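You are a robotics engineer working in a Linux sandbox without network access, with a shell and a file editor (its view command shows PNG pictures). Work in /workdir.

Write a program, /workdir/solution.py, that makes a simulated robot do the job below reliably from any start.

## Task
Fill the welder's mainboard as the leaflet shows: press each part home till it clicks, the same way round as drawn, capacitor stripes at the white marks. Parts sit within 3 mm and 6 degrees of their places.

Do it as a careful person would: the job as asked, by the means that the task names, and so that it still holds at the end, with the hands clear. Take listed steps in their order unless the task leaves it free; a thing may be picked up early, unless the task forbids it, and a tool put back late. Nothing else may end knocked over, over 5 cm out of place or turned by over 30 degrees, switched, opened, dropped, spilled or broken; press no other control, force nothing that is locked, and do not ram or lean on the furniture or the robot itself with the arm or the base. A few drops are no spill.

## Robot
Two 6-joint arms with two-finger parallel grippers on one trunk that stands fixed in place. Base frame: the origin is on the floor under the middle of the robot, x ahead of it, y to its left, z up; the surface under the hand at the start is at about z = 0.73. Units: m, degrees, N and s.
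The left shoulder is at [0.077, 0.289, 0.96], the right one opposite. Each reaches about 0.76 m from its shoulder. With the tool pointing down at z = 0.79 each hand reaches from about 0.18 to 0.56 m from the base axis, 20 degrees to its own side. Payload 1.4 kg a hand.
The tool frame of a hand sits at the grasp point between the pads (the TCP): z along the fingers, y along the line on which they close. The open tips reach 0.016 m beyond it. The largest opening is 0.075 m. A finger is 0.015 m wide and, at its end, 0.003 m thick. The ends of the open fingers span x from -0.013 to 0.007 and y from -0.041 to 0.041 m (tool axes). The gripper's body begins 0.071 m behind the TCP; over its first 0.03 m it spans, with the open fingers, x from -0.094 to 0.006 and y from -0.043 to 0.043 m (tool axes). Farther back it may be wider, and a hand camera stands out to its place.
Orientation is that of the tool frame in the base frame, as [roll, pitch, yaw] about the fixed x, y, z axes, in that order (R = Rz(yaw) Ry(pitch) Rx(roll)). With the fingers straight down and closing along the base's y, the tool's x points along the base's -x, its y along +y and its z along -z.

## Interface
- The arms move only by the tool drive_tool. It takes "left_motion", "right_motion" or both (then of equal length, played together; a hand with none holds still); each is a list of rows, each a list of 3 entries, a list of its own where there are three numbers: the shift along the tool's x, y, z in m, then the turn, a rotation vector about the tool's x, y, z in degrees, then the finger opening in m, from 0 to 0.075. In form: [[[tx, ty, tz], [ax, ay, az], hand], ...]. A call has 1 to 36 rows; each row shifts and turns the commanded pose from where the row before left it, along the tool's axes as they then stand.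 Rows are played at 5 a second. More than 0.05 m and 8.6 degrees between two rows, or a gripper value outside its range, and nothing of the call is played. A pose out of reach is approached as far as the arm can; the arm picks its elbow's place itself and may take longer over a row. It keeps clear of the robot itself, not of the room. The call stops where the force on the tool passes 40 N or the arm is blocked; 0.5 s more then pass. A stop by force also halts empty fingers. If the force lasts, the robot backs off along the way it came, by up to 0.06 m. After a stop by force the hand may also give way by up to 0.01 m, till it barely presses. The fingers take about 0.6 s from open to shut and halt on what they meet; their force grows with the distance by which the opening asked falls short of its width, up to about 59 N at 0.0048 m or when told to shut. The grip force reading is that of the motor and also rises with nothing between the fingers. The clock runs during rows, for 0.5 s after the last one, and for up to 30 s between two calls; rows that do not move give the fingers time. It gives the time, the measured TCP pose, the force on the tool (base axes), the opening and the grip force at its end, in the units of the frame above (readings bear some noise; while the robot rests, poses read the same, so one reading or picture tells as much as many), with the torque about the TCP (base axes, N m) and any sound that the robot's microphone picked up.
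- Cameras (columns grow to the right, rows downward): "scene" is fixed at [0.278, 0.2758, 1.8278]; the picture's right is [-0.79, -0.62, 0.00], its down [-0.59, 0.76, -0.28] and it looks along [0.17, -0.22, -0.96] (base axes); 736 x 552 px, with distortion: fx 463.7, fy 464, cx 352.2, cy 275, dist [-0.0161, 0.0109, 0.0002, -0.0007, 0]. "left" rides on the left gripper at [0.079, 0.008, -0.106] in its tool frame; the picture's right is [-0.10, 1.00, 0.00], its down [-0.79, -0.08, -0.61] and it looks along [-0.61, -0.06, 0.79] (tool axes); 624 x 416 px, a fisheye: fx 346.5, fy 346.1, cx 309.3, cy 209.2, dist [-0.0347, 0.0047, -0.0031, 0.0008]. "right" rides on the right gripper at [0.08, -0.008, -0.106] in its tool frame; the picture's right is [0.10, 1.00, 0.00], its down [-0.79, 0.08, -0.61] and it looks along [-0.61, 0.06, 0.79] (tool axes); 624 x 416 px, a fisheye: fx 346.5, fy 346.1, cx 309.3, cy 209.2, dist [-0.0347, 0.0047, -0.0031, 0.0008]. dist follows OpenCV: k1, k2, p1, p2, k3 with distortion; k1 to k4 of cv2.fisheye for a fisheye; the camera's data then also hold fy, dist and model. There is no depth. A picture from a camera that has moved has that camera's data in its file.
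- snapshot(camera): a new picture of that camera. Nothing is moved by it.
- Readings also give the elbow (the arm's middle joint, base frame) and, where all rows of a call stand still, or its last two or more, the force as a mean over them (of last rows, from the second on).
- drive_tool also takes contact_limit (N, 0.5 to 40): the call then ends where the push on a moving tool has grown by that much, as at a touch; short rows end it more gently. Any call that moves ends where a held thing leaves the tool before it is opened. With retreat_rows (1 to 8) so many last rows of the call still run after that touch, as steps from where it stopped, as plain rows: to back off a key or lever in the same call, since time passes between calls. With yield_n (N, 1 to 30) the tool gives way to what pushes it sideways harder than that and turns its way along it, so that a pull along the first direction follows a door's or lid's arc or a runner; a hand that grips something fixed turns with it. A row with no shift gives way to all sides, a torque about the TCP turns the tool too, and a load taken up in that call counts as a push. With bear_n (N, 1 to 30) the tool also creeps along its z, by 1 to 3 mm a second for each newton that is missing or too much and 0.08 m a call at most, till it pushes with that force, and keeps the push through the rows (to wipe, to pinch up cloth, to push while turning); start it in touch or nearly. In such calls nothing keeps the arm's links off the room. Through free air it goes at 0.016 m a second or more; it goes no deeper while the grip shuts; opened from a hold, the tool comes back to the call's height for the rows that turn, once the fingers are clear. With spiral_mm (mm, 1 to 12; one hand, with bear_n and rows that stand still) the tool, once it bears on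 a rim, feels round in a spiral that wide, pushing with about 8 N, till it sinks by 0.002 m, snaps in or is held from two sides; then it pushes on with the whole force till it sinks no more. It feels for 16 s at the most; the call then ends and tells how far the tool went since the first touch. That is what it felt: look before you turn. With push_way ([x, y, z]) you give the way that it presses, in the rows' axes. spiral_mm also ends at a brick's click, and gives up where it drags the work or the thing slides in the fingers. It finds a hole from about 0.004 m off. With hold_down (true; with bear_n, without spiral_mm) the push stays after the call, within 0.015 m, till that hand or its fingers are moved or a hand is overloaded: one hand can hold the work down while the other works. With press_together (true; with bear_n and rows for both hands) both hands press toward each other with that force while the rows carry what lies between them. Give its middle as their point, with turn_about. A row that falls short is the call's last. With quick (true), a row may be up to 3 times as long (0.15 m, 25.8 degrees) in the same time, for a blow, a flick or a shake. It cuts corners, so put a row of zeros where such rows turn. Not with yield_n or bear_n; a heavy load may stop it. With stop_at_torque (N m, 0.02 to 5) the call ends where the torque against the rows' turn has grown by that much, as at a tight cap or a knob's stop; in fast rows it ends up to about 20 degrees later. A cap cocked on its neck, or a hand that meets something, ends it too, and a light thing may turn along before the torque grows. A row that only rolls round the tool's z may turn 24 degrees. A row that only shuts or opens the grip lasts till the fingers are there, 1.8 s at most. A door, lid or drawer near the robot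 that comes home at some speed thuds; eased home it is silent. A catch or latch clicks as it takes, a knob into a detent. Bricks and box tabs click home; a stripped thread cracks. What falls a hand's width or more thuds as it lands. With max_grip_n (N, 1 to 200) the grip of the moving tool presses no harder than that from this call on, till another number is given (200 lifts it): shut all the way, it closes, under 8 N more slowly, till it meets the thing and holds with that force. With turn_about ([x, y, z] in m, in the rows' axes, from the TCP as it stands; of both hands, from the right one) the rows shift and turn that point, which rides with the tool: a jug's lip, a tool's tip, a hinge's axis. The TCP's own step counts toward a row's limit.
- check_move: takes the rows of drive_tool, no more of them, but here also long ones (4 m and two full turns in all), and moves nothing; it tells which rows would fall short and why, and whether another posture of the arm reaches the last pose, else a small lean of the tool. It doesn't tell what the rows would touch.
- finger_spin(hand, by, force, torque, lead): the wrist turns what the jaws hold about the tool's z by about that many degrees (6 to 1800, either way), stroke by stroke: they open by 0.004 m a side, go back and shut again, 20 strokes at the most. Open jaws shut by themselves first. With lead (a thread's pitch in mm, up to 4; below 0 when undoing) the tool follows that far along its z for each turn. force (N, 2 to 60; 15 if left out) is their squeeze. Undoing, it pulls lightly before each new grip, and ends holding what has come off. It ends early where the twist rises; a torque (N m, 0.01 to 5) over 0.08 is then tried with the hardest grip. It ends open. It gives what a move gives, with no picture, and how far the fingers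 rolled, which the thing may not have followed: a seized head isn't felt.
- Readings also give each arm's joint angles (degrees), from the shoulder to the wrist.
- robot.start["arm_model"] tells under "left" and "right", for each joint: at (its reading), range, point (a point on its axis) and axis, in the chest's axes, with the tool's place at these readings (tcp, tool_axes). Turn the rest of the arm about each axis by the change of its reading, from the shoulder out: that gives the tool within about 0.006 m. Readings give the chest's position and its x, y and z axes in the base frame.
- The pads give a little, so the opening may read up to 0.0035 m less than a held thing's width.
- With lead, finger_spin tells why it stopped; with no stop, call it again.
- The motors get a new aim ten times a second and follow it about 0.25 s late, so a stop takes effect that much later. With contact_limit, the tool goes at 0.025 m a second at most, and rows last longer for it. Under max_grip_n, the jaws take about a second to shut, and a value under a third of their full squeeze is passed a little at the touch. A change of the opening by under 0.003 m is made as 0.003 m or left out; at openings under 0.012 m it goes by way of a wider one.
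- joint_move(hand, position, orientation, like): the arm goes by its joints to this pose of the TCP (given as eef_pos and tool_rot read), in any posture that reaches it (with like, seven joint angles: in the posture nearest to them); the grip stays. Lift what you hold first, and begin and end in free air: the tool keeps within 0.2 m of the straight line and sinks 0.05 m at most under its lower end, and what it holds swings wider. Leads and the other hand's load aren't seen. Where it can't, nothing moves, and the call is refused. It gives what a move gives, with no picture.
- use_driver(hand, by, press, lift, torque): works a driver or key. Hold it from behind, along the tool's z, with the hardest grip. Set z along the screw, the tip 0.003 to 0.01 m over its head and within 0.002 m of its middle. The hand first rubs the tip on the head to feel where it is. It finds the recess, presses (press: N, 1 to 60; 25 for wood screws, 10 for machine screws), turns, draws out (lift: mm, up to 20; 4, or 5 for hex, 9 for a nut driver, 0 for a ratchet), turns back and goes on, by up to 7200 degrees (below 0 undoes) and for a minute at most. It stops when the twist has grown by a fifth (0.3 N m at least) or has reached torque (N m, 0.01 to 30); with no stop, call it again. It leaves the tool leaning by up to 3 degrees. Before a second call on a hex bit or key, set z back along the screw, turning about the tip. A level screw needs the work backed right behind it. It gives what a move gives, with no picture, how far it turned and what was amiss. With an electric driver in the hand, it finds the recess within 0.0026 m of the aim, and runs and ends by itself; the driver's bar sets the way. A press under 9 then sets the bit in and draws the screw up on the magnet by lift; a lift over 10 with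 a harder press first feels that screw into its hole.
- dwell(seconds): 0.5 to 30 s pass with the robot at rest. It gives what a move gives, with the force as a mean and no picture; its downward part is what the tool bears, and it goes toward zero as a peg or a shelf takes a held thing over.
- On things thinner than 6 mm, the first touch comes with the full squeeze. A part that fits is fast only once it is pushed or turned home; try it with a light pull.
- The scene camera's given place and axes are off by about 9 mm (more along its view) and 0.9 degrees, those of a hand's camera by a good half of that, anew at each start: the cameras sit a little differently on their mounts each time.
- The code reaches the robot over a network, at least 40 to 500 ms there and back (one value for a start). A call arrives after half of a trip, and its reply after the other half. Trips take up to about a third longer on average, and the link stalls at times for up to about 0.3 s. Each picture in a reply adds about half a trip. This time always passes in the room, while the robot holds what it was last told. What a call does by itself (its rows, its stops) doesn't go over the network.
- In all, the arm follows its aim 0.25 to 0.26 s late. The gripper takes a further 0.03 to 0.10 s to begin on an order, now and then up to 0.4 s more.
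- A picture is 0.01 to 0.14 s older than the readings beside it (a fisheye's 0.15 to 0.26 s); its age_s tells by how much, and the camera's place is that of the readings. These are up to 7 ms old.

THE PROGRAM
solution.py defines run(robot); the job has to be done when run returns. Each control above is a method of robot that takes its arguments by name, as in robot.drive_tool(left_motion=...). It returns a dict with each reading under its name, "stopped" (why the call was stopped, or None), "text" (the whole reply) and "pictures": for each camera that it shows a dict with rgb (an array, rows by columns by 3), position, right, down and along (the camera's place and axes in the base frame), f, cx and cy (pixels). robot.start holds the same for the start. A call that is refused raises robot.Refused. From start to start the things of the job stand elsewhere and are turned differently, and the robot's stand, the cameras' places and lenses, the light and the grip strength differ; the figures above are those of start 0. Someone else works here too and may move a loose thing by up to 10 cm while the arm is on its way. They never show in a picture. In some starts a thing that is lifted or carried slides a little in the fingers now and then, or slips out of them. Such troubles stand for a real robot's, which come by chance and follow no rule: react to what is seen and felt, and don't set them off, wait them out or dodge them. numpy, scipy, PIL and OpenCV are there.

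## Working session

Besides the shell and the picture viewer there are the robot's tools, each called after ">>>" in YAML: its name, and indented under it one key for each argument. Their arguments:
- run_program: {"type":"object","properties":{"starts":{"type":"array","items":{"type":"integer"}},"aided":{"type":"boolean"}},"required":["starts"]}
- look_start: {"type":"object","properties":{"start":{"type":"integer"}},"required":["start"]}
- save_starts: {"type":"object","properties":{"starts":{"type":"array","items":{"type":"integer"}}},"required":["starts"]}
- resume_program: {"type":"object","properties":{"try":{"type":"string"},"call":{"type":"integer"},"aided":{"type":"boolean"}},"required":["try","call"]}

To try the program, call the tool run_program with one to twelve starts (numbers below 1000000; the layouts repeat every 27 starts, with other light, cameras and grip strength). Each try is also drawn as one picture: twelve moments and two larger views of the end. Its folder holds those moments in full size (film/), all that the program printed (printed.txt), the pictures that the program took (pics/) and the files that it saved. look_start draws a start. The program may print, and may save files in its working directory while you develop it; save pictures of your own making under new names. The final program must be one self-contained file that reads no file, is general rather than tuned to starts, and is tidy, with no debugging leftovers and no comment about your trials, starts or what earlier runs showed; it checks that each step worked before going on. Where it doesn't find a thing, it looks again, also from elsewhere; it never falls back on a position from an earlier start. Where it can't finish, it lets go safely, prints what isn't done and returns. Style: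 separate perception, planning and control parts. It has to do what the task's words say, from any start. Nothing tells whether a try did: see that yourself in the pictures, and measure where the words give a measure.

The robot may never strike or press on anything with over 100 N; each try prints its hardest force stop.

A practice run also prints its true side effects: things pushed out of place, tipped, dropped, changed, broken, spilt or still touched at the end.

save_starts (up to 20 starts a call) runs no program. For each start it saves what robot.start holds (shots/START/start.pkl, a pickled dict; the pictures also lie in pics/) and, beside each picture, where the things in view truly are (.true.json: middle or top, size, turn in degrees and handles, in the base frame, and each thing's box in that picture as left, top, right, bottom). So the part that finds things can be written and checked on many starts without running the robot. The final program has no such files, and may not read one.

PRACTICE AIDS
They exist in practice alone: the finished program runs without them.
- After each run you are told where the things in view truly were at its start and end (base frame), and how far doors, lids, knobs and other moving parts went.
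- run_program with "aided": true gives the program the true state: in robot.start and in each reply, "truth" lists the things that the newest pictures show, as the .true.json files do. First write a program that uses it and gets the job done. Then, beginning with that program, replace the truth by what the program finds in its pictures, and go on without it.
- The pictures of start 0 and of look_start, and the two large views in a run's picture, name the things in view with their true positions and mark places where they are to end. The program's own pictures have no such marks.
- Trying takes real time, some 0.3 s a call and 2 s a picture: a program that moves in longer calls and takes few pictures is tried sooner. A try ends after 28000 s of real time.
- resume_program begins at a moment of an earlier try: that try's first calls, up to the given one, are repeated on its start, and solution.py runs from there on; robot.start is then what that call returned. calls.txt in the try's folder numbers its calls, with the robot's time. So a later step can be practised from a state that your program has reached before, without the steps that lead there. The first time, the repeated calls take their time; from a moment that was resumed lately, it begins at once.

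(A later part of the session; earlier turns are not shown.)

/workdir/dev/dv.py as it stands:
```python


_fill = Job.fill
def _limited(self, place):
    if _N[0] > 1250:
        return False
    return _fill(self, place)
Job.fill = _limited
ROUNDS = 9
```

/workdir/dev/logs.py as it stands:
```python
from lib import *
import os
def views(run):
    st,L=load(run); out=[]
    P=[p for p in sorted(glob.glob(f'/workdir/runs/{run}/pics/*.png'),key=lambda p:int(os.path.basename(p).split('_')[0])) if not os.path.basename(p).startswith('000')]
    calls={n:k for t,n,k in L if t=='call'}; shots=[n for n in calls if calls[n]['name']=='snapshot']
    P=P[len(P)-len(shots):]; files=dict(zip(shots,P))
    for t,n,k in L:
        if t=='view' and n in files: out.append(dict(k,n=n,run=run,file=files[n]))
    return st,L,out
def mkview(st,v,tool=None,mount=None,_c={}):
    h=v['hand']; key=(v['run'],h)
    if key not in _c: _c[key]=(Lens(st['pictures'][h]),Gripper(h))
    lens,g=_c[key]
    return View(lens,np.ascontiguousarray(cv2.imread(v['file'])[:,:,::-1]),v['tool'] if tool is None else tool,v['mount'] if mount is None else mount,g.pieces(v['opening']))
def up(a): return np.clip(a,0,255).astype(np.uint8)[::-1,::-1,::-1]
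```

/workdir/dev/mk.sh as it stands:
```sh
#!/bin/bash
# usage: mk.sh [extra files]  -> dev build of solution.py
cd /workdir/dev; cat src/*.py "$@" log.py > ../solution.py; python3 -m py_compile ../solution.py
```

```bash
cd /workdir/runs; for s in 0 1 2; do echo "== $s"; grep -v "hover\|aim \| down \[" 016_start$s/say.txt | cut -c1-230; done
```

```text
== 0
  28 out of step [ 0.  -1.   1.7 -1.1 -0.1 -0.2]
  35 missing {}
  35 TEST T1 drop
  40 look True True [] [ 0.1 -2.1  3.5  0.1 -0.8 -0.2] 0.96
  46 shut 43.5 44.0 [-0.4  0.2 -0.7 -0.  -0.5  0.1]
  49 heard  thud
  49 dropped at [ 0.521 -0.214  0.818]
  52 search right (0.43, 0.2, 0.95, -25, 8) [('transformer', array([ 0.529, -0.193,  0.725]), -66, 0.97)]
  52 PLAN T1 right tilt 40 side 1 cost 5.5 [ 0.529 -0.193  0.725] 
  54 look True True [] [ 1.3  3.   1.2  0.3 -0.7 -0.9] 0.93
  60 shut 43.5 44.0 [-0.5  0.8 -0.7  0.  -0.4  0.2]
  74 touch  [-2.4 -5.8  3.2] [-6.3  3.7 -0. ]   
  77 sweep  [-0.6  1.1  1.3] [-6.2  3.9  0.3] b0.81 p0.85 -0.4  
  78 F6     [-1.5 -0.1  2.7] [ 0.  -0.2  0.5]   F4.0
  79 F13    [-1.7 -2.2 -0.4] [-0.3 -0.3  0.7]   F17.4
  80 heard  snap
  80 !! stopped in row 7 (right hand): the arm was blocked; the commanded pose is now the measured one []
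  80 F19    [-2.8 -0.4  1.9] [ 0.2 -0.   0.6]  SNAP F2.3
  81 RESULT T1 0
  85 TEST C4 drop
  90 look True True [] [ 0.8  1.5  1.3  0.3 -0.3  0.9] 0.92
  98 shut 33.6 35.0 [-0.1  1.1 -1.1  0.2 -0.3  0.1]
 101 dropped at [0.553 0.492 0.821]
 104 search left (0.49, 0.47, 0.94, 0, 8) [('capacitor', array([0.542, 0.478, 0.726]), -125, 0.99)]
 104 PLAN C4 left tilt 40 side 0 cost 3.3 [0.542 0.272 0.725] 
 106 look True True [] [-1.2  0.7  0.9 -0.  -0.2 -5.3] 0.97
 113 shut 33.6 35.0 [-1.1  1.4 -1.   0.4  0.   0.2]
 122 touch  [-0.6 -4.6  4.2] [-6.5  0.5  0.2]   
 124 sweep  [-0.1  0.2  5.1] [-6.3  0.5 -0.1] b0.75 p0.89 0.1  
 125 F6     [ 0.8 -1.4  5.9] [-0.3 -0.1 -0.1]   F4.0
 126 heard  snap
 126 F13    [ 1.  -4.4 -3.2] [-0.8 -0.1 -0.3]  SNAP F14.8
 127 RESULT C4 0
 129 TEST K2 flip
 129 PLAN K2 left tilt 0 side 0 cost 1.0 [0.36  0.289 0.723] DETOUR relay h85 -> relay [0.36 0.28] h-89 t0
 131 look True True [] [ 0.7  1.4 -0.3  0.2  0.  -0.3] 0.93
 136 shut 23.0 24.0 [ 0.1 -0.5 -0.7  0.1 -0.1 -0.5]
 146 PLAN K2 left tilt 20 side -1 cost 0.0 [0.36  0.281 0.725] 
 148 look True True [] [ 1.  -0.8  1.3 -0.4  1.2  0.6] 0.87
 154 shut 29.0 30.0 [-1.   0.6 -0.1  0.3 -0.   0.3]
 164 touch  [ 2.  -4.4  3.7] [-8.7 -5.3  0.2]   
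 167 sweep  [ 0.3 -0.   1.7] [-8.8 -5.7 -0.1] b0.78 p0.67 0.7  
 168 F6     [0.8 0.2 2.6] [ 0.2 -0.1  0. ]   F5.4
 169 F13    [ 1.6 -1.7 -0.6] [-0.2 -0.2 -0.1]   F15.7
 170 F19    [ 1.3 -2.2 -2.3] [-0.4 -0.3  0. ]   F22.0
 171 heard  snap
 171 F25    [  0.5  -7.5 -10. ] [-1.6  0.  -0.1]  SNAP F27.3
 172 RESULT K2 0
== 1
  33 missing {}
  33 TEST L1 drop
  38 look True True [] [-1.2  0.6  3.4  1.2 -1.1 -0.4] 0.66
  45 shut 35.8 37.0 [-0.1  0.2  0.5  0.1  0.7 -0.1]
  48 dropped at [ 0.553 -0.278  0.824]
  51 search right (0.5, 0.3, 0.94, 0, 8) [('choke/0', array([ 0.642, -0.352,  0.727]), -173, 0.8)]
  51 PLAN L1 right tilt 30 side 0 cost 2.4 [ 0.642 -0.352  0.727] DETOUR choke/0 h7 -> choke/0 [ 0.44 -0.36] h89 t30
  53 look True True [] [-0.1  0.7  2.6 -0.1  0.2  0.4] 0.64
  60 shut 45.4 44.5 [-1.9 -0.5 -0.1  0.2  0.7  1.7]
  69 PLAN L1 right tilt 45 side 0 cost 2.8 [ 0.438 -0.36   0.726] DETOUR choke/0 h-2 -> choke [ 0.44 -0.36] h-91 t-42
  71 look True True [] [ 0.4  2.7  2.8 -0.1  3.8  0.3] 0.78
  78 shut 35.8 35.3 [ 0.7  0.  -0.4  0.4 -0.1  0.5]
  89 search right (0.42, 0.38, 0.96, 25, 5) [('choke', array([ 0.447, -0.365,  0.731]), 179, 0.87)]
  89 PLAN L1 right tilt 35 side 1 cost 1.2 [ 0.447 -0.365  0.731] 
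  91 look True True [] [ 0.2  1.7 -0.5 -2.2 -0.8  0. ] 0.73
  97 shut 35.8 37.0 [-0.4 -0.8  0.3  0.2  0.1 -0.3]
 108 touch  [-1.9 -5.6  3.8] [-9.6  4.1 -0.3]   
 111 sweep  [-0.1 -0.   3. ] [-9.3  3.9  1. ] b0.82 p0.72 -0.2  
 112 F6     [-0.9 -1.4  2.9] [-0.3 -0.2  0.5]   F4.0
 113 F13    [-1.4 -3.4 -0.5] [-0.6 -0.2  0.7]   F16.9
 114 F19    [-0.2 -7.8 -4.9] [-1.3 -0.3  0.8]   F21.5
 115 heard  snap
 115 !! stopped in row 7 (right hand): the arm was blocked; the commanded pose is now the measured one []
 115 F25    [-2.3 -2.1  0.8] [0.  0.1 0.6]  SNAP F3.9
 116 RESULT L1 0
 118 out of step [ 0.1 -1.8  0.3 -0.9  0.   0. ]
 122 TEST G1 drop
 124 look True True [] [-1.   2.1  1.   0.3  0.   0.7] 0.95
 132 shut 52.8 54.0 [ 1.   1.2  1.1  0.1 -0.9  0.1]
 135 dropped at [ 0.567 -0.391  0.825]
 138 search right (0.42, 0.38, 0.96, 25, 5) [('card/2', array([ 0.535, -0.492,  0.725]), -32, 0.89)]
 138 PLAN G1 right tilt 30 side -1 cost 0.5 [ 0.487 -0.283  0.725] 
 140 look True True [] [ 0.9  1.3  1.9  1.  -0.6  1.3] 0.95
 146 shut 52.8 54.0 [ 1.   1.   0.7  0.1 -0.2  0.2]
 157 touch  [ 1.8 -5.9  4.3] [-10.9  -3.4   0.2]   
 160 sweep  [-0.3  1.   3.8] [-10.3  -3.8  -0.7] b0.86 p0.88 0.5  
 161 F6     [1.2 0.8 2.1] [-0.1 -0.1 -0.4]   F3.6
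 162 heard  snap
 162 F13    [ 1.8 -1.4 -1.6] [-0.4 -0.6 -0.3]  SNAP F18.0
 163 RESULT G1 0
 165 TEST T1 flip
 165 PLAN T1 right tilt 30 side 0 cost 2.9 [ 0.613 -0.214  0.726] DETOUR transformer h19 -> transformer [ 0.36 -0.04] h129 t30
 167 look True True [] [ 0.7 -0.7 -1.1  0.  -0.3 -0.1] 0.94
 177 shut 43.8 44.0 [ 1.   0.6  2.5  0.1 -0.5  0.1]
 187 PLAN T1 right tilt 35 side 1 cost 2.0 [ 0.357 -0.043  0.724] 
 190 look True True [] [ 3.9 -0.9  2.   0.1 -0.1  0.8] 0.9
 197 shut 43.5 44.0 [ 0.8 -1.5  1.2 -0.3 -0.2 -0.3]
 211 touch  [-5.8 -5.1  3.2] [-5.8  3.8  0.3]   
 214 sweep  [-1.6  2.4  3.4] [-5.4  3.8  0.9] b0.71 p0.86 -0.1  
 215 F6     [-2.1  0.8  4.6] [-0.1 -0.4  0.1]   F4.6
 216 F13    [-2.7 -1.1  1. ] [-0.5 -0.8  0.7]   F15.1
 217 heard  snap
 217 !! stopped in row 7 (right hand): the arm was blocked; the commanded pose is now the measured one []
 217 F19    [-2.8  1.2  1.3] [ 0.  -0.8  1.2]  SNAP F2.8
 218 RESULT T1 0
== 2
  33 missing {}
  33 TEST Q1 drop
  35 look False False [('heat_sink', array([ 0.361, -0.029,  0.725]))] [0. 0. 0. 0. 0. 0.] 0.98
  38 look True True [] [ 0.6 -0.2 -0.2 -0.1  0.1 -0.7] 0.97
  44 shut 31.0 32.0 [-0.4  0.2  0.8  0.4  0.1  0.1]
  47 dropped at [ 0.362 -0.011  0.827]
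  53 search right (0.33, 0.08, 0.95, 0, 0) [('heat_sink/3', array([0.364, 0.238, 0.724]), 0, 0.72)]
  53 PLAN Q1 right tilt 30 side -1 cost 0.6 [ 0.475 -0.214  0.721] 
  55 look True True [] [-0.7  1.8  4.1  0.3 -0.3  2. ] 0.97
  62 shut 31.0 32.0 [-0.1  0.6 -0.3 -0.2 -0.2  0.3]
  76 touch  [ 2.7 -5.7 19. ] [12.2  5.9  0.1]   
  79 sweep  [-0.6  0.9 17.8] [12.   6.4 -0.9] b0.80 p0.87 0.7  
  80 F6     [-0.4  1.2  2.2] [-0.4  0.5  0.2]   F1.2
  81 heard  snap
  81 F13    [ 0.4  0.3 -4.4] [-0.9  0.1  0.3]  SNAP F16.7
  82 RESULT Q1 0
  84 TEST C6 drop
  86 look True True [] [ 3.3  0.  -0.3 -1.3 -1.5 -0.9] 0.84
  91 shut 39.1 40.0 [-0.9  0.7 -1.1  0.3 -0.3  0.6]
  94 dropped at [ 0.388 -0.263  0.831]
  97 search right (0.34, 0.27, 0.95, 0, 0) [('heat_sink/3', array([0.363, 0.238, 0.725]), 0, 0.72), ('snubber/0', array([ 0.469, -0.209,  0.726]), -47, 0.95)]
  97 PLAN C6 right tilt 25 side 1 cost 0.1 [ 0.549 -0.208  0.726] 
  99 look True True [('fuse', array([ 0.701, -0.231,  0.726]))] [-1.4 -0.1  0.9  1.1 -1.2  0.4] 0.91
 105 shut 39.1 40.0 [-1.4 -1.  -0.7  0.3  0.3 -0.1]
 116 touch  [-3.5 -6.   3.8] [-10.9   3.3   0. ]   
 119 sweep  [0.  0.9 2.5] [-11.    3.6   0.3] b0.75 p0.83 0.8  
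 120 F6     [-0.7 -0.   2.1] [-0.2  0.1  0. ]   F3.4
 121 F13    [-1.2 -2.1 -1.2] [-0.5  0.1  0.2]   F15.6
 122 heard  snap
 122 F19    [-2.8 -4.1 -4.1] [-0.8  0.2  0.4]  SNAP F22.5
 123 RESULT C6 0
 125 TEST L1 flip
 125 PLAN L1 right tilt -30 side 0 cost 2.6 [ 0.624 -0.321  0.727] DETOUR choke h-117 -> choke [ 0.56 -0.28] h116 t-30
 127 look True True [] [ 2.5  0.5  2.6 -1.2  1.4  1.7] 0.75
 133 shut 13.3 22.0 [ 0.5  0.   0.8  0.   0.1 -0.2]
 134 out of step [ 0.  -0.2  2.4 -1.5  0.1 -0. ]
 147 PLAN L1 right tilt 35 side 1 cost 1.1 [ 0.562 -0.282  0.725] 
 149 look True True [] [ 0.1  2.   2.4  0.9 -0.8 -0.2] 0.69
 156 shut 35.8 37.0 [ 0.4  1.2 -0.1  0.2 -0.3 -0.1]
 167 touch  [-6.6 -4.1  5.5] [-9.4  4.7  0.4]   
 170 sweep  [25.   8.9  4.2] [-8.6  2.9 -1.9] b0.84 p0.61 0.7  
 171 end    [25.   9.   4.2] [-8.6  2.9 -1.8] b0.84 p0.61 0.7  
 180 touch  [-4.7 -8.3  2.5] [-10.    4.7   0. ]   
 183 sweep  [27.2  8.9  4. ] [-8.5  3.  -2. ] b0.84 p0.61 0.6  
 184 end    [27.3  8.8  4.1] [-8.6  2.9 -2. ] b0.84 p0.61 0.7  
 196 touch  [-2.6 -1.4  4.3] [-9.6  4.5 -0.1]   
 199 sweep  [1.4 2.4 5.8] [-9.5  4.5 -0.4] b0.83 p0.68 0.6  
 200 F6     [22.2  5.7  7.9] [ 0.3 -2.7 -2. ]   F3.3
 202 end    [23.5  7.8  7.4] [ 0.5 -2.6 -1.9] b0.84 p0.72 0.7  
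 203 RESULT L1 put back
 211 PLAN L1 right tilt 30 side 1 cost 3.3 [ 0.56  -0.282  0.725] 
 213 look True True [] [-0.1 -0.3  3.   0.2 -1.7 -1.3] 0.66
 219 shut 35.8 37.0 [ 0.7 -0.8  0.1 -0.  -0.4 -0.2]
 229 touch  [-5.2 -4.1  2.8] [-9.1  5.   0.3]   
 232 sweep  [25.6  9.9  4.6] [-8.4  2.8 -3.2] b0.82 p0.51 0.8  
 233 end    [27.9 10.5  4.8] [-8.2  2.2 -3.4] b0.82 p0.54 0.9  
 234 out of step [-0.3  1.3 -2.   1.7 -0.   0. ]
 248 touch  [-6.2 -9.2  3.1] [-10.    3.6   0.2]   
 251 sweep  [1.6 3.1 6.5] [-9.1  2.7 -0.5] b0.83 p0.55 0.7  
 252 F6     [33.6  6.   2.2] [-0.1 -4.  -2.4]   F1.6
 254 end    [35.1  8.4  1.5] [ 0.3 -1.7 -2.4] b0.86 p0.56 0.2  
 267 touch  [-3.3  2.   5. ] [-8.8  3.4 -0.1]   
 270 sweep  [18.4 33.1  2.1] [-3.9  3.7 -1.2] b0.78 p0.59 0.4  
 271 end    [19.8 32.1  2. ] [-4.   3.6 -1.1] b0.79 p0.60 0.3  
 272 RESULT L1 put back
 280 PLAN L1 right tilt 40 side -1 cost 5.0 [ 0.56  -0.28   0.725] 
 282 look True True [] [-0.1  0.5  3.1  0.1 -1.9 -0.6] 0.64
 288 shut 36.0 37.0 [ 0.2 -1.5 -0.5  0.8 -0.3 -0. ]
 299 touch  [ 2.1 -5.6  3.9] [-9.6 -3.6  0.3]   
 302 sweep  [-0.1  0.6  2.3] [-9.7 -3.7 -0.3] b0.82 p0.75 0.1  
 303 F6     [0.9 0.2 2.5] [-0.2 -0.4  0.3]   F4.4
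 304 F13    [ 1.2 -2.2 -2.1] [-0.7 -0.5  0.3]   F16.0
 305 !! stopped in row 7 (right hand): the arm was blocked; the commanded pose is now the measured one []
 305 F19    [ 1.7 -0.3  2.4] [-0.1 -0.6  0.1]   F4.1
 306 heard  snap
 306 !! stopped in row 7 (right hand): the arm was blocked; the commanded pose is now the measured one []
 306 F25    [ 1.  -1.6  0.3] [-0.2 -0.5  0.2]  SNAP F3.3
 307 RESULT L1 0
 309 out of step [ 0.2 -1.9  1.1 -0.9  0.1  0.1]
```

```bash
cd /workdir/runs; for s in 3 4 6; do echo "== $s"; grep -v "hover\|aim \| down \[" 016_start$s/say.txt | cut -c1-230; done; cat ../dev/ov.py
```

```text
== 3
  13 out of step [-0.1  0.2 -0.3  1.5 -0.1 -0.2]
  35 missing {}
  35 TEST K1 drop
  37 look True True [] [-1.1  0.3  0.5  0.3  0.1 -0.4] 0.94
  43 shut 29.1 30.0 [-1.6  0.9 -0.5 -0.1 -0.  -0.3]
  46 dropped at [0.473 0.343 0.831]
  49 search left (0.42, 0.38, 0.96, 25, 5) [('relay/2', array([0.48 , 0.497, 0.732]), 161, 0.98)]
  49 PLAN K1 left tilt 20 side -1 cost 0.0 [0.475 0.262 0.727] 
  51 look True True [] [ 0.8  1.1  2.7 -1.2 -0.1  0.6] 0.92
  57 shut 29.1 30.0 [-2.4  0.8 -0.5 -0.1  0.4  0.1]
  68 touch  [ 3.8 -4.8  4.5] [-8.8 -5.3 -0.3]   
  71 sweep  [ 0.5 -0.6  2.7] [-8.8 -5.9 -0.6] b0.83 p0.70 -0.4  
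  72 F6     [ 1.2 -0.3  2.7] [-0.   0.  -0.2]   F4.6
  73 F13    [ 1.6 -2.1  0.7] [-0.3 -0.  -0.3]   F17.2
  74 F19    [-0.1 -3.1 -0.7] [-0.6 -0.  -0.2]   F24.0
  75 heard  snap
  75 F25    [ 0.5 -8.8 -8.8] [-1.7  0.2 -0.4]  SNAP F29.1
  76 RESULT K1 0
  78 TEST X1 drop
  83 look True True [] [ 2.4  0.4  0.1 -0.  -0.4 -0.4] 0.8
  90 shut 42.0 43.0 [-0.6 -0.2  0.   0.  -0.1 -0.1]
  93 dropped at [ 0.335 -0.271  0.834]
  96 search right (0.34, 0.27, 0.95, 0, 0) [('relay/2', array([0.481, 0.493, 0.733]), 161, 0.95)]
  98 search right (0.43, 0.2, 0.95, -25, 8) [('relay/2', array([0.48 , 0.494, 0.733]), 161, 0.95)]
 100 search right (0.42, 0.38, 0.96, 25, 5) [('relay/2', array([0.48 , 0.496, 0.733]), 161, 0.95)]
 102 search right (0.33, 0.46, 0.95, 0, 0) [('relay/2', array([0.48 , 0.496, 0.734]), 161, 0.95), ('terminal_4/0', array([ 0.258, -0.284,  0.732]), 92, 0.85)]
 102 PLAN X1 right tilt -20 side 0 cost 1.5 [ 0.258 -0.284  0.732] DETOUR terminal_4/0 h92 -> terminal_4/0 [ 0.36 -0.08] h-89 t-20
 104 look True True [] [ 2.9  3.1 -0.6 -1.   0.  -0.6] 0.77
 112 shut 23.1 23.4 [-0.  -0.2 -0.2  1.  -1.   0.2]
 123 PLAN X1 right tilt 45 side 0 cost 1.7 [ 0.363 -0.078  0.731] DETOUR terminal_4/0 h1 -> terminal_4 [ 0.36 -0.08] h121 t-40
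 125 look True True [] [-1.7  0.1  0.9  0.3 -2.1  0. ] 0.92
 132 shut 42.5 43.0 [-1.4  0.1 -0.9 -0.5  1.2 -0.2]
 143 search right (0.33, 0.08, 0.95, 0, 0) [('relay/2', array([0.479, 0.496, 0.733]), 161, 0.95), ('terminal_4', array([ 0.363, -0.081,  0.729]), 32, 0.94)]
 143 PLAN X1 right tilt 20 side -1 cost 0.0 [ 0.363 -0.081  0.729] 
 145 look True True [] [-0.8 -0.9  3.  -0.5 -0.5 -0.4] 0.74
 152 shut 42.0 43.0 [ 1.3 -1.6  1.2  0.1  0.  -0.6]
 162 touch  [ 1.3 -4.6  6.2] [-9.3 -3.8  0.3]   
 165 sweep  [-0.1 -0.9  4.5] [-9.5 -4.3 -0.2] b0.79 p0.87 1.6  
 166 F6     [ 1.6 -1.6  2.9] [-0.1 -0.2 -0.4]   F4.4
 167 F13    [ 3.2 -2.8  1.7] [-0.4 -0.6 -0.3]   F18.0
 168 heard  snap
 168 F19    [ 4.  -4.6  0.2] [-0.6 -0.9 -0.2]  SNAP F23.3
 169 RESULT X1 0
 171 TEST C5 flip
 171 PLAN C5 right tilt 0 side 0 cost 1.0 [ 0.397 -0.288  0.726] DETOUR snubber h-82 -> snubber [0.36 0.  ] h91 t0
 173 look True True [] [ 0.9 -0.5  1.9 -1.5 -0.9  0.4] 0.9
 179 shut 18.0 19.0 [ 0.7  0.1  0.3  0.2 -0.7 -0. ]
 189 PLAN C5 left tilt 20 side -1 cost 0.0 [0.361 0.001 0.728] 
 194 look True True [] [ 0.4 -2.7  3.3  0.3 -0.4  1.4] 0.91
 200 shut 39.1 40.0 [ 0.6  1.4 -0.7  0.5 -0.1  0.4]
 209 touch  [ 4.1 -6.3  3.4] [-10.9  -3.1  -0.3]   
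 212 sweep  [-0.2  0.8  2.4] [-10.6  -3.3  -0.6] b0.78 p0.85 -0.7  
 213 F6     [0.3 0.8 1.5] [0.4 0.3 0.2]   F3.7
 214 heard  snap
 214 F13    [ 0.7 -1.1 -1.5] [0.2 0.3 0.1]  SNAP F16.9
 215 RESULT C5 0
== 4
  33 missing {'relay': -1}
  33 TEST F1 
  33 PLAN F1 left tilt 10 side -1 cost 0.0 [0.37  0.268 0.726] 
  35 look True True [] [ 2.4  0.  -1.2 -0.1 -0.2  0.7] 0.84
  42 shut 36.7 38.0 [-1.3  1.  -0.9 -0.2 -0.6 -0.1]
  52 touch  [4.3 0.6 5.9] [-0.8  5.4 -0.3]   
  54 sweep  [-1.5 -1.3  4.5] [-1.1  5.2 -0.4] b0.83 p0.58 1.5  
  55 F6     [-0.7 -1.2  4.2] [-0.   0.1  0.5]   F3.6
  56 heard  snap
  56 F13    [ 0.3 -2.5 -0.9] [-0.2  0.1  0.5]  SNAP F15.4
  57 RESULT F1 0
  59 TEST F2 drop
  61 look True True [] [ 1.1 -0.4 -0.5  0.1  0.   1.3] 0.87
  69 shut 36.7 38.0 [-0.7  0.2 -0.1 -0.3 -1.1 -0. ]
  72 dropped at [0.308 0.194 0.829]
  75 search left (0.34, 0.27, 0.95, 0, 0) [('fuse', array([0.302, 0.173, 0.728]), -109, 0.97)]
  75 PLAN F2 left tilt 5 side -1 cost 1.9 [0.302 0.173 0.728] 
  77 look True True [] [ 3.5  1.9 -0.5 -0.   0.   1.6] 0.86
  84 shut 36.7 38.0 [ 0.3 -0.6 -1.  -0.1 -0.9 -0.3]
  94 touch  [ 3.9 -0.4  3.5] [-0.7  5.1 -0.2]   
  96 sweep  [ 2.6 -0.9  3.9] [-0.6  4.6 -0.4] b0.79 p0.71 0.6  
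  98 sweep  [-1.2 -1.   3.3] [-0.7  4.5 -0. ] b0.78 p0.71 0.6  
  99 F6     [1.1 0.1 3.3] [ 0.4 -0.2 -0. ]   F4.4
 100 heard  snap
 100 F13    [ 2.5 -0.8 -1.4] [ 0.3 -0.3 -0. ]  SNAP F14.6
 101 RESULT F2 0
 103 TEST F1 F2 drop
 105 look True True [] [-1.  -0.7 -0.3 -1.4  0.2  0.5] 0.95
 111 shut 55.4 56.0 [-0.4 -0.   0.5  0.   0.1  0. ]
 114 dropped at [0.468 0.514 0.823]
 117 search left (0.33, 0.46, 0.95, 0, 0) [('cover/4', array([0.384, 0.561, 0.729]), 27, 0.91)]
 117 PLAN F1 F2 left tilt -40 side 0 cost 0.1 [0.384 0.561 0.729] DETOUR cover/4 h-63 -> cover/0 [0.48 0.32] h-89 t50
 119 look True True [] [-0.2  3.4  2.2  0.2  0.8  0.2] 0.94
 131 shut 55.0 56.0 [-0.2 -0.  -2.2 -0.  -0.7 -0.5]
 141 search left (0.42, 0.38, 0.96, 25, 5) [('cover/1', array([0.487, 0.319, 0.728]), 3, 0.93)]
 141 PLAN F1 F2 left tilt 0 side 0 cost 0.0 [0.487 0.319 0.728] DETOUR cover/1 h93 -> cover/1 [0.48 0.32] h1 t0
 143 look True True [] [ 0.3 -2.7  2.   1.7  0.2 -1.4] 0.86
 150 shut 55.4 54.2 [-0.2  0.5  0.   0.3 -0.4  0.3]
 160 PLAN F1 F2 left tilt 45 side 0 cost 1.1 [0.481 0.32  0.727] DETOUR cover/1 h1 -> cover [0.36 0.28] h-119 t-40
 162 look True True [] [ 2.4 -0.2  1.3 -0.3 -3.3  0.3] 0.9
 169 shut 55.4 54.2 [ 0.5  0.3  1.  -0.6 -0.6 -0.2]
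 174 out of step [-0.3  0.4 -0.  -0.5 -1.6  0.2]
 183 search left (0.34, 0.27, 0.95, 0, 0) [('cover', array([0.37 , 0.284, 0.727]), -29, 0.94)]
 183 PLAN F1 F2 left tilt 20 side -1 cost 0.0 [0.37  0.284 0.727] 
 185 look True True [] [-0.3  2.1  0.4  1.8 -0.7  0. ] 0.95
 192 shut 55.4 56.0 [ 0.1 -0.4 -0.6 -0.1 -0.1  0.1]
 202 touch  [ 3.2 -2.   2.3] [ 2.8  3.8 -0. ]   
 205 sweep  [ 0.2 -0.6  1.1] [ 2.7  3.5 -0.4] b0.83 p0.76 0.9  
 206 F6     [ 0.3 -0.4  0.9] [-0.2  0.  -0.1]   F7.5
 207 F13    [ 1.1 -2.  -0.8] [-0.4  0.  -0.2]   F15.9
 208 heard  snap
 208 F19    [ 1.3 -4.4 -3.2] [-0.8 -0.1 -0.3]  SNAP F22.8
 209 RESULT F1 F2 0
 211 TEST D1 drop
 213 look True True [] [-0.1  3.9 -1.6 -0.7  1.2  0.1] 0.95
 219 shut 33.1 34.0 [ 0.9  1.3  0.8 -0.2  0.1  0.1]
 222 dropped at [0.412 0.406 0.827]
 225 search left (0.33, 0.46, 0.95, 0, 0) [('bridge', array([0.326, 0.367, 0.734]), -80, 0.99)]
 225 PLAN D1 left tilt 20 side -1 cost 2.0 [0.326 0.367 0.734] 
 227 look True True [] [ 2.1  1.9 -1.9  2.1  0.1 -0.2] 0.94
 233 shut 32.8 34.0 [-0.8 -0.2  0.2 -0.2  0.2  0.1]
 245 touch  [ 3.4 -4.8  4.6] [-7.6 -4.  -0.1]   
 248 sweep  [ 0.  -0.8  2.4] [-7.8 -4.4 -0.7] b0.83 p0.83 -0.4  
 249 F6     [ 1.  -1.2  3.2] [-0.1  0.1 -0. ]   F6.3
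 250 heard  snap
 250 F13    [ 2.2 -3.4 -0.9] [-0.4 -0.  -0.2]  SNAP F16.2
 251 RESULT D1 0
== 6
  13 out of step [ 0.2  1.5 -2.3  0.9 -0.2  0. ]
  35 missing {}
  35 TEST T1 drop
  40 look True True [] [ 0.2 -1.2  4.   0.5 -1.   0.4] 0.94
  46 shut 43.5 44.0 [-1.3 -0.1 -0.6 -0.2 -0.  -0.2]
  49 heard  thud
  49 dropped at [ 0.533 -0.23   0.814]
  52 search right (0.43, 0.2, 0.95, -25, 8) [('transformer', array([ 0.534, -0.227,  0.724]), -97, 0.98)]
  52 PLAN T1 right tilt 35 side 1 cost 2.0 [ 0.534 -0.227  0.724] 
  54 look True True [] [ 0.2  0.3  1.7  0.1 -0.3  0. ] 0.94
  60 shut 43.5 44.0 [-1.2 -0.   0.6  0.2  0.2  0. ]
  71 touch  [-5.3 -5.2  2.9] [-6.1  4.5  0. ]   
  74 sweep  [-1.7  0.9  2.6] [-6.1  4.5  1. ] b0.82 p0.84 -0.4  
  75 F6     [-2.   0.9  4.6] [-0.2 -0.   0.8]   F5.1
  76 F13    [-2.1 -0.8  1.5] [-0.5 -0.2  1. ]   F17.9
  77 !! stopped in row 7 (right hand): the arm was blocked; the commanded pose is now the measured one []
  77 F19    [-4.8 -0.2  4.8] [-0.  -0.1  1.3]   F3.0
  78 !! stopped in row 7 (right hand): the arm was blocked; the commanded pose is now the measured one []
  78 F25    [-4.1  0.1  4.5] [0.8 0.  1.7]   F2.5
  79 !! stopped in row 8 (right hand): the arm was blocked; the commanded pose is now the measured one []
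  79 F30    [-1.2  0.8  3.3] [1.3 0.2 2. ]   F-0.4
  80 heard  snap
  80 !! stopped in row 7 (right hand): the arm was blocked; the commanded pose is now the measured one []
  80 F26    [-3.7 -1.  -1.5] [-2.6 -0.   2.5]  SNAP F4.6
  81 RESULT T1 0
  83 out of step [ 0.2 -1.7  1.6 -0.9  0.1  0.1]
  85 TEST L1 drop
  87 look True True [] [-0.5  1.1  1.6 -0.7 -0.  -0.1] 0.58
  94 shut 35.8 37.0 [-0.9 -1.5  0.3 -0.3  0.1 -0.3]
  97 dropped at [ 0.608 -0.21   0.828]
 100 search right (0.5, 0.3, 0.94, 0, 8) [('choke/0', array([ 0.556, -0.2  ,  0.724]), -71, 0.87)]
 100 PLAN L1 right tilt 20 side 0 cost 4.3 [ 0.556 -0.2    0.724] DETOUR choke/0 h-71 -> choke/0 [ 0.56 -0.4 ] h-60 t20
 102 look True True [] [-0.3 -1.7  1.7 -0.3 -0.2  0.4] 0.75
 111 shut 44.2 44.5 [-0.8  0.2 -2.6  0.4 -0.1  0.1]
 113 out of step [ 0.4  0.3 -2.   1.1  0.3 -0.2]
 122 PLAN L1 right tilt 45 side 0 cost 2.8 [ 0.558 -0.4    0.726] DETOUR choke/0 h30 -> choke [ 0.56 -0.4 ] h-120 t-42
 124 look True True [] [-3.9  1.5  1.8 -1.6  2.3  0.6] 0.81
 131 shut 35.8 35.3 [-1.8 -1.5  0.3 -0.3  0.3 -0.1]
 142 search right (0.42, 0.38, 0.96, 25, 5) [('choke', array([ 0.56 , -0.403,  0.726]), 150, 0.88)]
 142 PLAN L1 right tilt 20 side 0 cost 1.9 [ 0.56  -0.403  0.726] DETOUR choke h-30 -> choke [ 0.56 -0.24] h90 t20
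 144 look True True [] [-2.3  1.6  4.  -2.1 -0.5 -1. ] 0.78
 151 shut 13.4 22.0 [ 1.1 -2.   1.4 -0.4 -0.5 -0.4]
 161 PLAN L1 right tilt 35 side 1 cost 1.2 [ 0.562 -0.238  0.725] 
 163 look True True [] [-2.3  2.2  3.3  0.4 -1.   1.3] 0.63
 170 shut 35.8 37.0 [-0.8 -0.1 -0.9 -0.2  0.3  0.1]
 180 touch  [-3.2 -6.5  3.5] [-10.    4.2   0.2]   
 183 sweep  [-0.5  0.8  3. ] [-10.4   5.5   1.4] b0.80 p0.65 -0.4  
 184 F6     [-1.1  0.3  2.9] [-0.3 -0.2  0.9]   F2.7
 185 F13    [-1.3 -1.5 -1.8] [-0.5 -0.3  1.2]   F18.5
 186 !! stopped in row 7 (right hand): the arm was blocked; the commanded pose is now the measured one []
 186 F19    [-2.2 -0.2  1.7] [ 0.  -0.1  1.2]   F4.9
 187 heard  snap
 187 !! stopped in row 7 (right hand): the arm was blocked; the commanded pose is now the measured one []
 187 F25    [-2.3 -0.9 -0.6] [0.3 0.1 1.2]  SNAP F2.6
 188 RESULT L1 0
 191 out of step [ 0.1 -0.8  0.8 -1.5  0.   0. ]
 193 TEST C1 drop
 198 look False False [('capacitor', array([0.632, 0.327, 0.727]))] [0. 0. 0. 0. 0. 0.] 0.98
 201 look True True [] [-2.6 -0.7  1.  -0.6  0.1 -0.1] 0.97
 208 shut 33.9 35.0 [-0.  -0.9  0.4 -0.4 -0.3 -0. ]
 211 heard  thud
 211 dropped at [0.605 0.278 0.821]
 214 search left (0.5, 0.3, 0.94, 0, 8) [('capacitor', array([0.63 , 0.327, 0.726]), -89, 0.98), ('capacitor/0', array([0.576, 0.318, 0.729]), 34, 0.74)]
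 214 PLAN C1 left tilt 30 side 0 cost 0.5 [0.497 0.406 0.728] 
 216 look True True [] [ 1.7  0.3 -0.8  0.3  0.3  1.2] 0.96
 225 shut 33.9 35.0 [ 1.4  0.5  1.3  0.1 -0.6 -0.1]
 234 touch  [-2.5 -5.9  4.9] [-7.1  0.2 -0.2]   
 236 sweep  [0.6 0.7 5.8] [-6.8 -0.2 -1.2] b0.78 p0.89 -0.5  
 237 F6     [-0.3  0.3  5.2] [-0.1 -0.6 -0. ]   F4.0
 238 F13    [ 0.6 -2.1 -0.2] [-0.5 -0.4 -0.2]   F15.1
 239 heard  snap
 239 F19    [-3.8 -5.2 -7.2] [-1.3 -0.2  0.1]  SNAP F22.7
 240 RESULT C1 0
from logs import *
def obs(run):
    st,L,V=views(run); byn={v['n']:v for v in V}; out=[]
    for t,n,k in L:
        if t=='observe' and n in byn: out.append(dict(byn[n],**k))
    return st,out
def edges(w,bodies,win,z=3):
    x0,y0,x1,y1=win
    im=cv2.resize(np.clip(w.image[y0:y1,x0:x1],0,255).astype(np.uint8),None,fx=z,fy=z,interpolation=cv2.INTER_CUBIC)
    w.lens.rays.setdefault(z,None)
    if w.lens.rays[z] is None: w.lens.rays[z]=w.lens.grid(z)
    r=Rendering(w.lens,bodies,np.array(win),w.up,z); P=r.patch
    e=np.zeros(P.shape,bool); e[1:]|=P[1:]!=P[:-1]; e[:,1:]|=P[:,1:]!=P[:,:-1]
    o=im.copy(); own=r.owners[P]; o[e]=(0,255,255); o[e&(own==0)]=(255,0,255)
    g=lambda a:(255*(a/255.)**.7).astype(np.uint8)
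    return up(g(im)),up(g(o))
def bodies_of(w,o):
    sc=Scene(); sc.filled=[LEAFLET[i] for i in o['filled']]
    return [Body([(KINDS[o['kind']].shape,HERE)],o['part']),Body(sc.board_pieces(),o['board']),w.hand]
def show(st,o,half=(80,70),z=3):
    w=mkview(st,o); b=bodies_of(w,o); c=w.lens.project(apply(o['part'],[0,0,.012])).astype(int)
    c=np.clip(c,half,w.lens.size-half); return edges(w,b,np.r_[c-half,c+half],z)
if __name__=='__main__':
    ims=[]
    for a in sys.argv[1:]:
        s,n=a.split(':'); st,O=obs(s if '_' in s else f'010_start{s}'); o=min(O,key=lambda o:abs(o['n']-int(n))); print(o['n'],KINDS[o['kind']].name); ims+=show(st,o)
    montage(ims,4)
```

```bash
cd /workdir/dev; export OMP_NUM_THREADS=1; sed -n '/ 147 PLAN/,/ 203 /p' ../runs/016_start2/say.txt | cut -c1-200; ./mk.sh dv.py; python3 ov.py 016_start2:161 016_start2:164 016_start2:170 016_start2:199 016_start1:105 016_start1:111
```

```text
 147 PLAN L1 right tilt 35 side 1 cost 1.1 [ 0.562 -0.282  0.725] 
 149 look True True [] [ 0.1  2.   2.4  0.9 -0.8 -0.2] 0.69
 151 down [-1.8  0.  -5.6 -0.1  0.1 -0.1] [ 0.9  1.1 -0.2  1.2 -1.   0.2] 0.67
 153 down [-0.5  1.1 -4.6 -0.2  0.   0.2] [-1.  -0.5 -0.9  1.1 -0.9  0.2] 0.79
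 156 shut 35.8 37.0 [ 0.4  1.2 -0.1  0.2 -0.3 -0.1]
 161 hover  [-2.8 -3.6 21.8] [-9.5  4.  -0.2] b0.84 p0.70 0.6  
 163 hover  [-3.5 -4.3 11.7] [-9.4  4.3  0. ] b0.84 p0.71 0.6  
 165 aim    [-5.2 -3.4  8.6] [-9.3  4.8  0.3]   
 167 touch  [-6.6 -4.1  5.5] [-9.4  4.7  0.4]   
 170 sweep  [25.   8.9  4.2] [-8.6  2.9 -1.9] b0.84 p0.61 0.7  
 171 end    [25.   9.   4.2] [-8.6  2.9 -1.8] b0.84 p0.61 0.7  
 175 hover  [-1.  -5.6 21.1] [-10.    3.8   0. ] b0.84 p0.71 0.7  
 177 hover  [-0.8 -5.1  8.2] [-9.2  3.8 -0.6] b0.83 p0.70 0.6  
 178 aim    [-5.3 -6.3  8.1] [-9.5  4.9  0. ]   
 180 touch  [-4.7 -8.3  2.5] [-10.    4.7   0. ]   
 183 sweep  [27.2  8.9  4. ] [-8.5  3.  -2. ] b0.84 p0.61 0.6  
 184 end    [27.3  8.8  4.1] [-8.6  2.9 -2. ] b0.84 p0.61 0.7  
 188 hover  [ 0.4  0.1 26.4] [-9.5  3.8 -0.3] b0.83 p0.73 0.8  
 190 hover  [-0.5  1.2 11.7] [-9.3  4.   0. ] b0.83 p0.71 0.7  
 194 aim    [-3.3 -1.5  7.1] [-9.4  4.5  0. ]   
 196 touch  [-2.6 -1.4  4.3] [-9.6  4.5 -0.1]   
 199 sweep  [1.4 2.4 5.8] [-9.5  4.5 -0.4] b0.83 p0.68 0.6  
 200 F6     [22.2  5.7  7.9] [ 0.3 -2.7 -2. ]   F3.3
 202 end    [23.5  7.8  7.4] [ 0.5 -2.6 -1.9] b0.84 p0.72 0.7  
 203 RESULT L1 put back
161 choke
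163 choke
170 choke
199 choke
104 choke
111 choke
```

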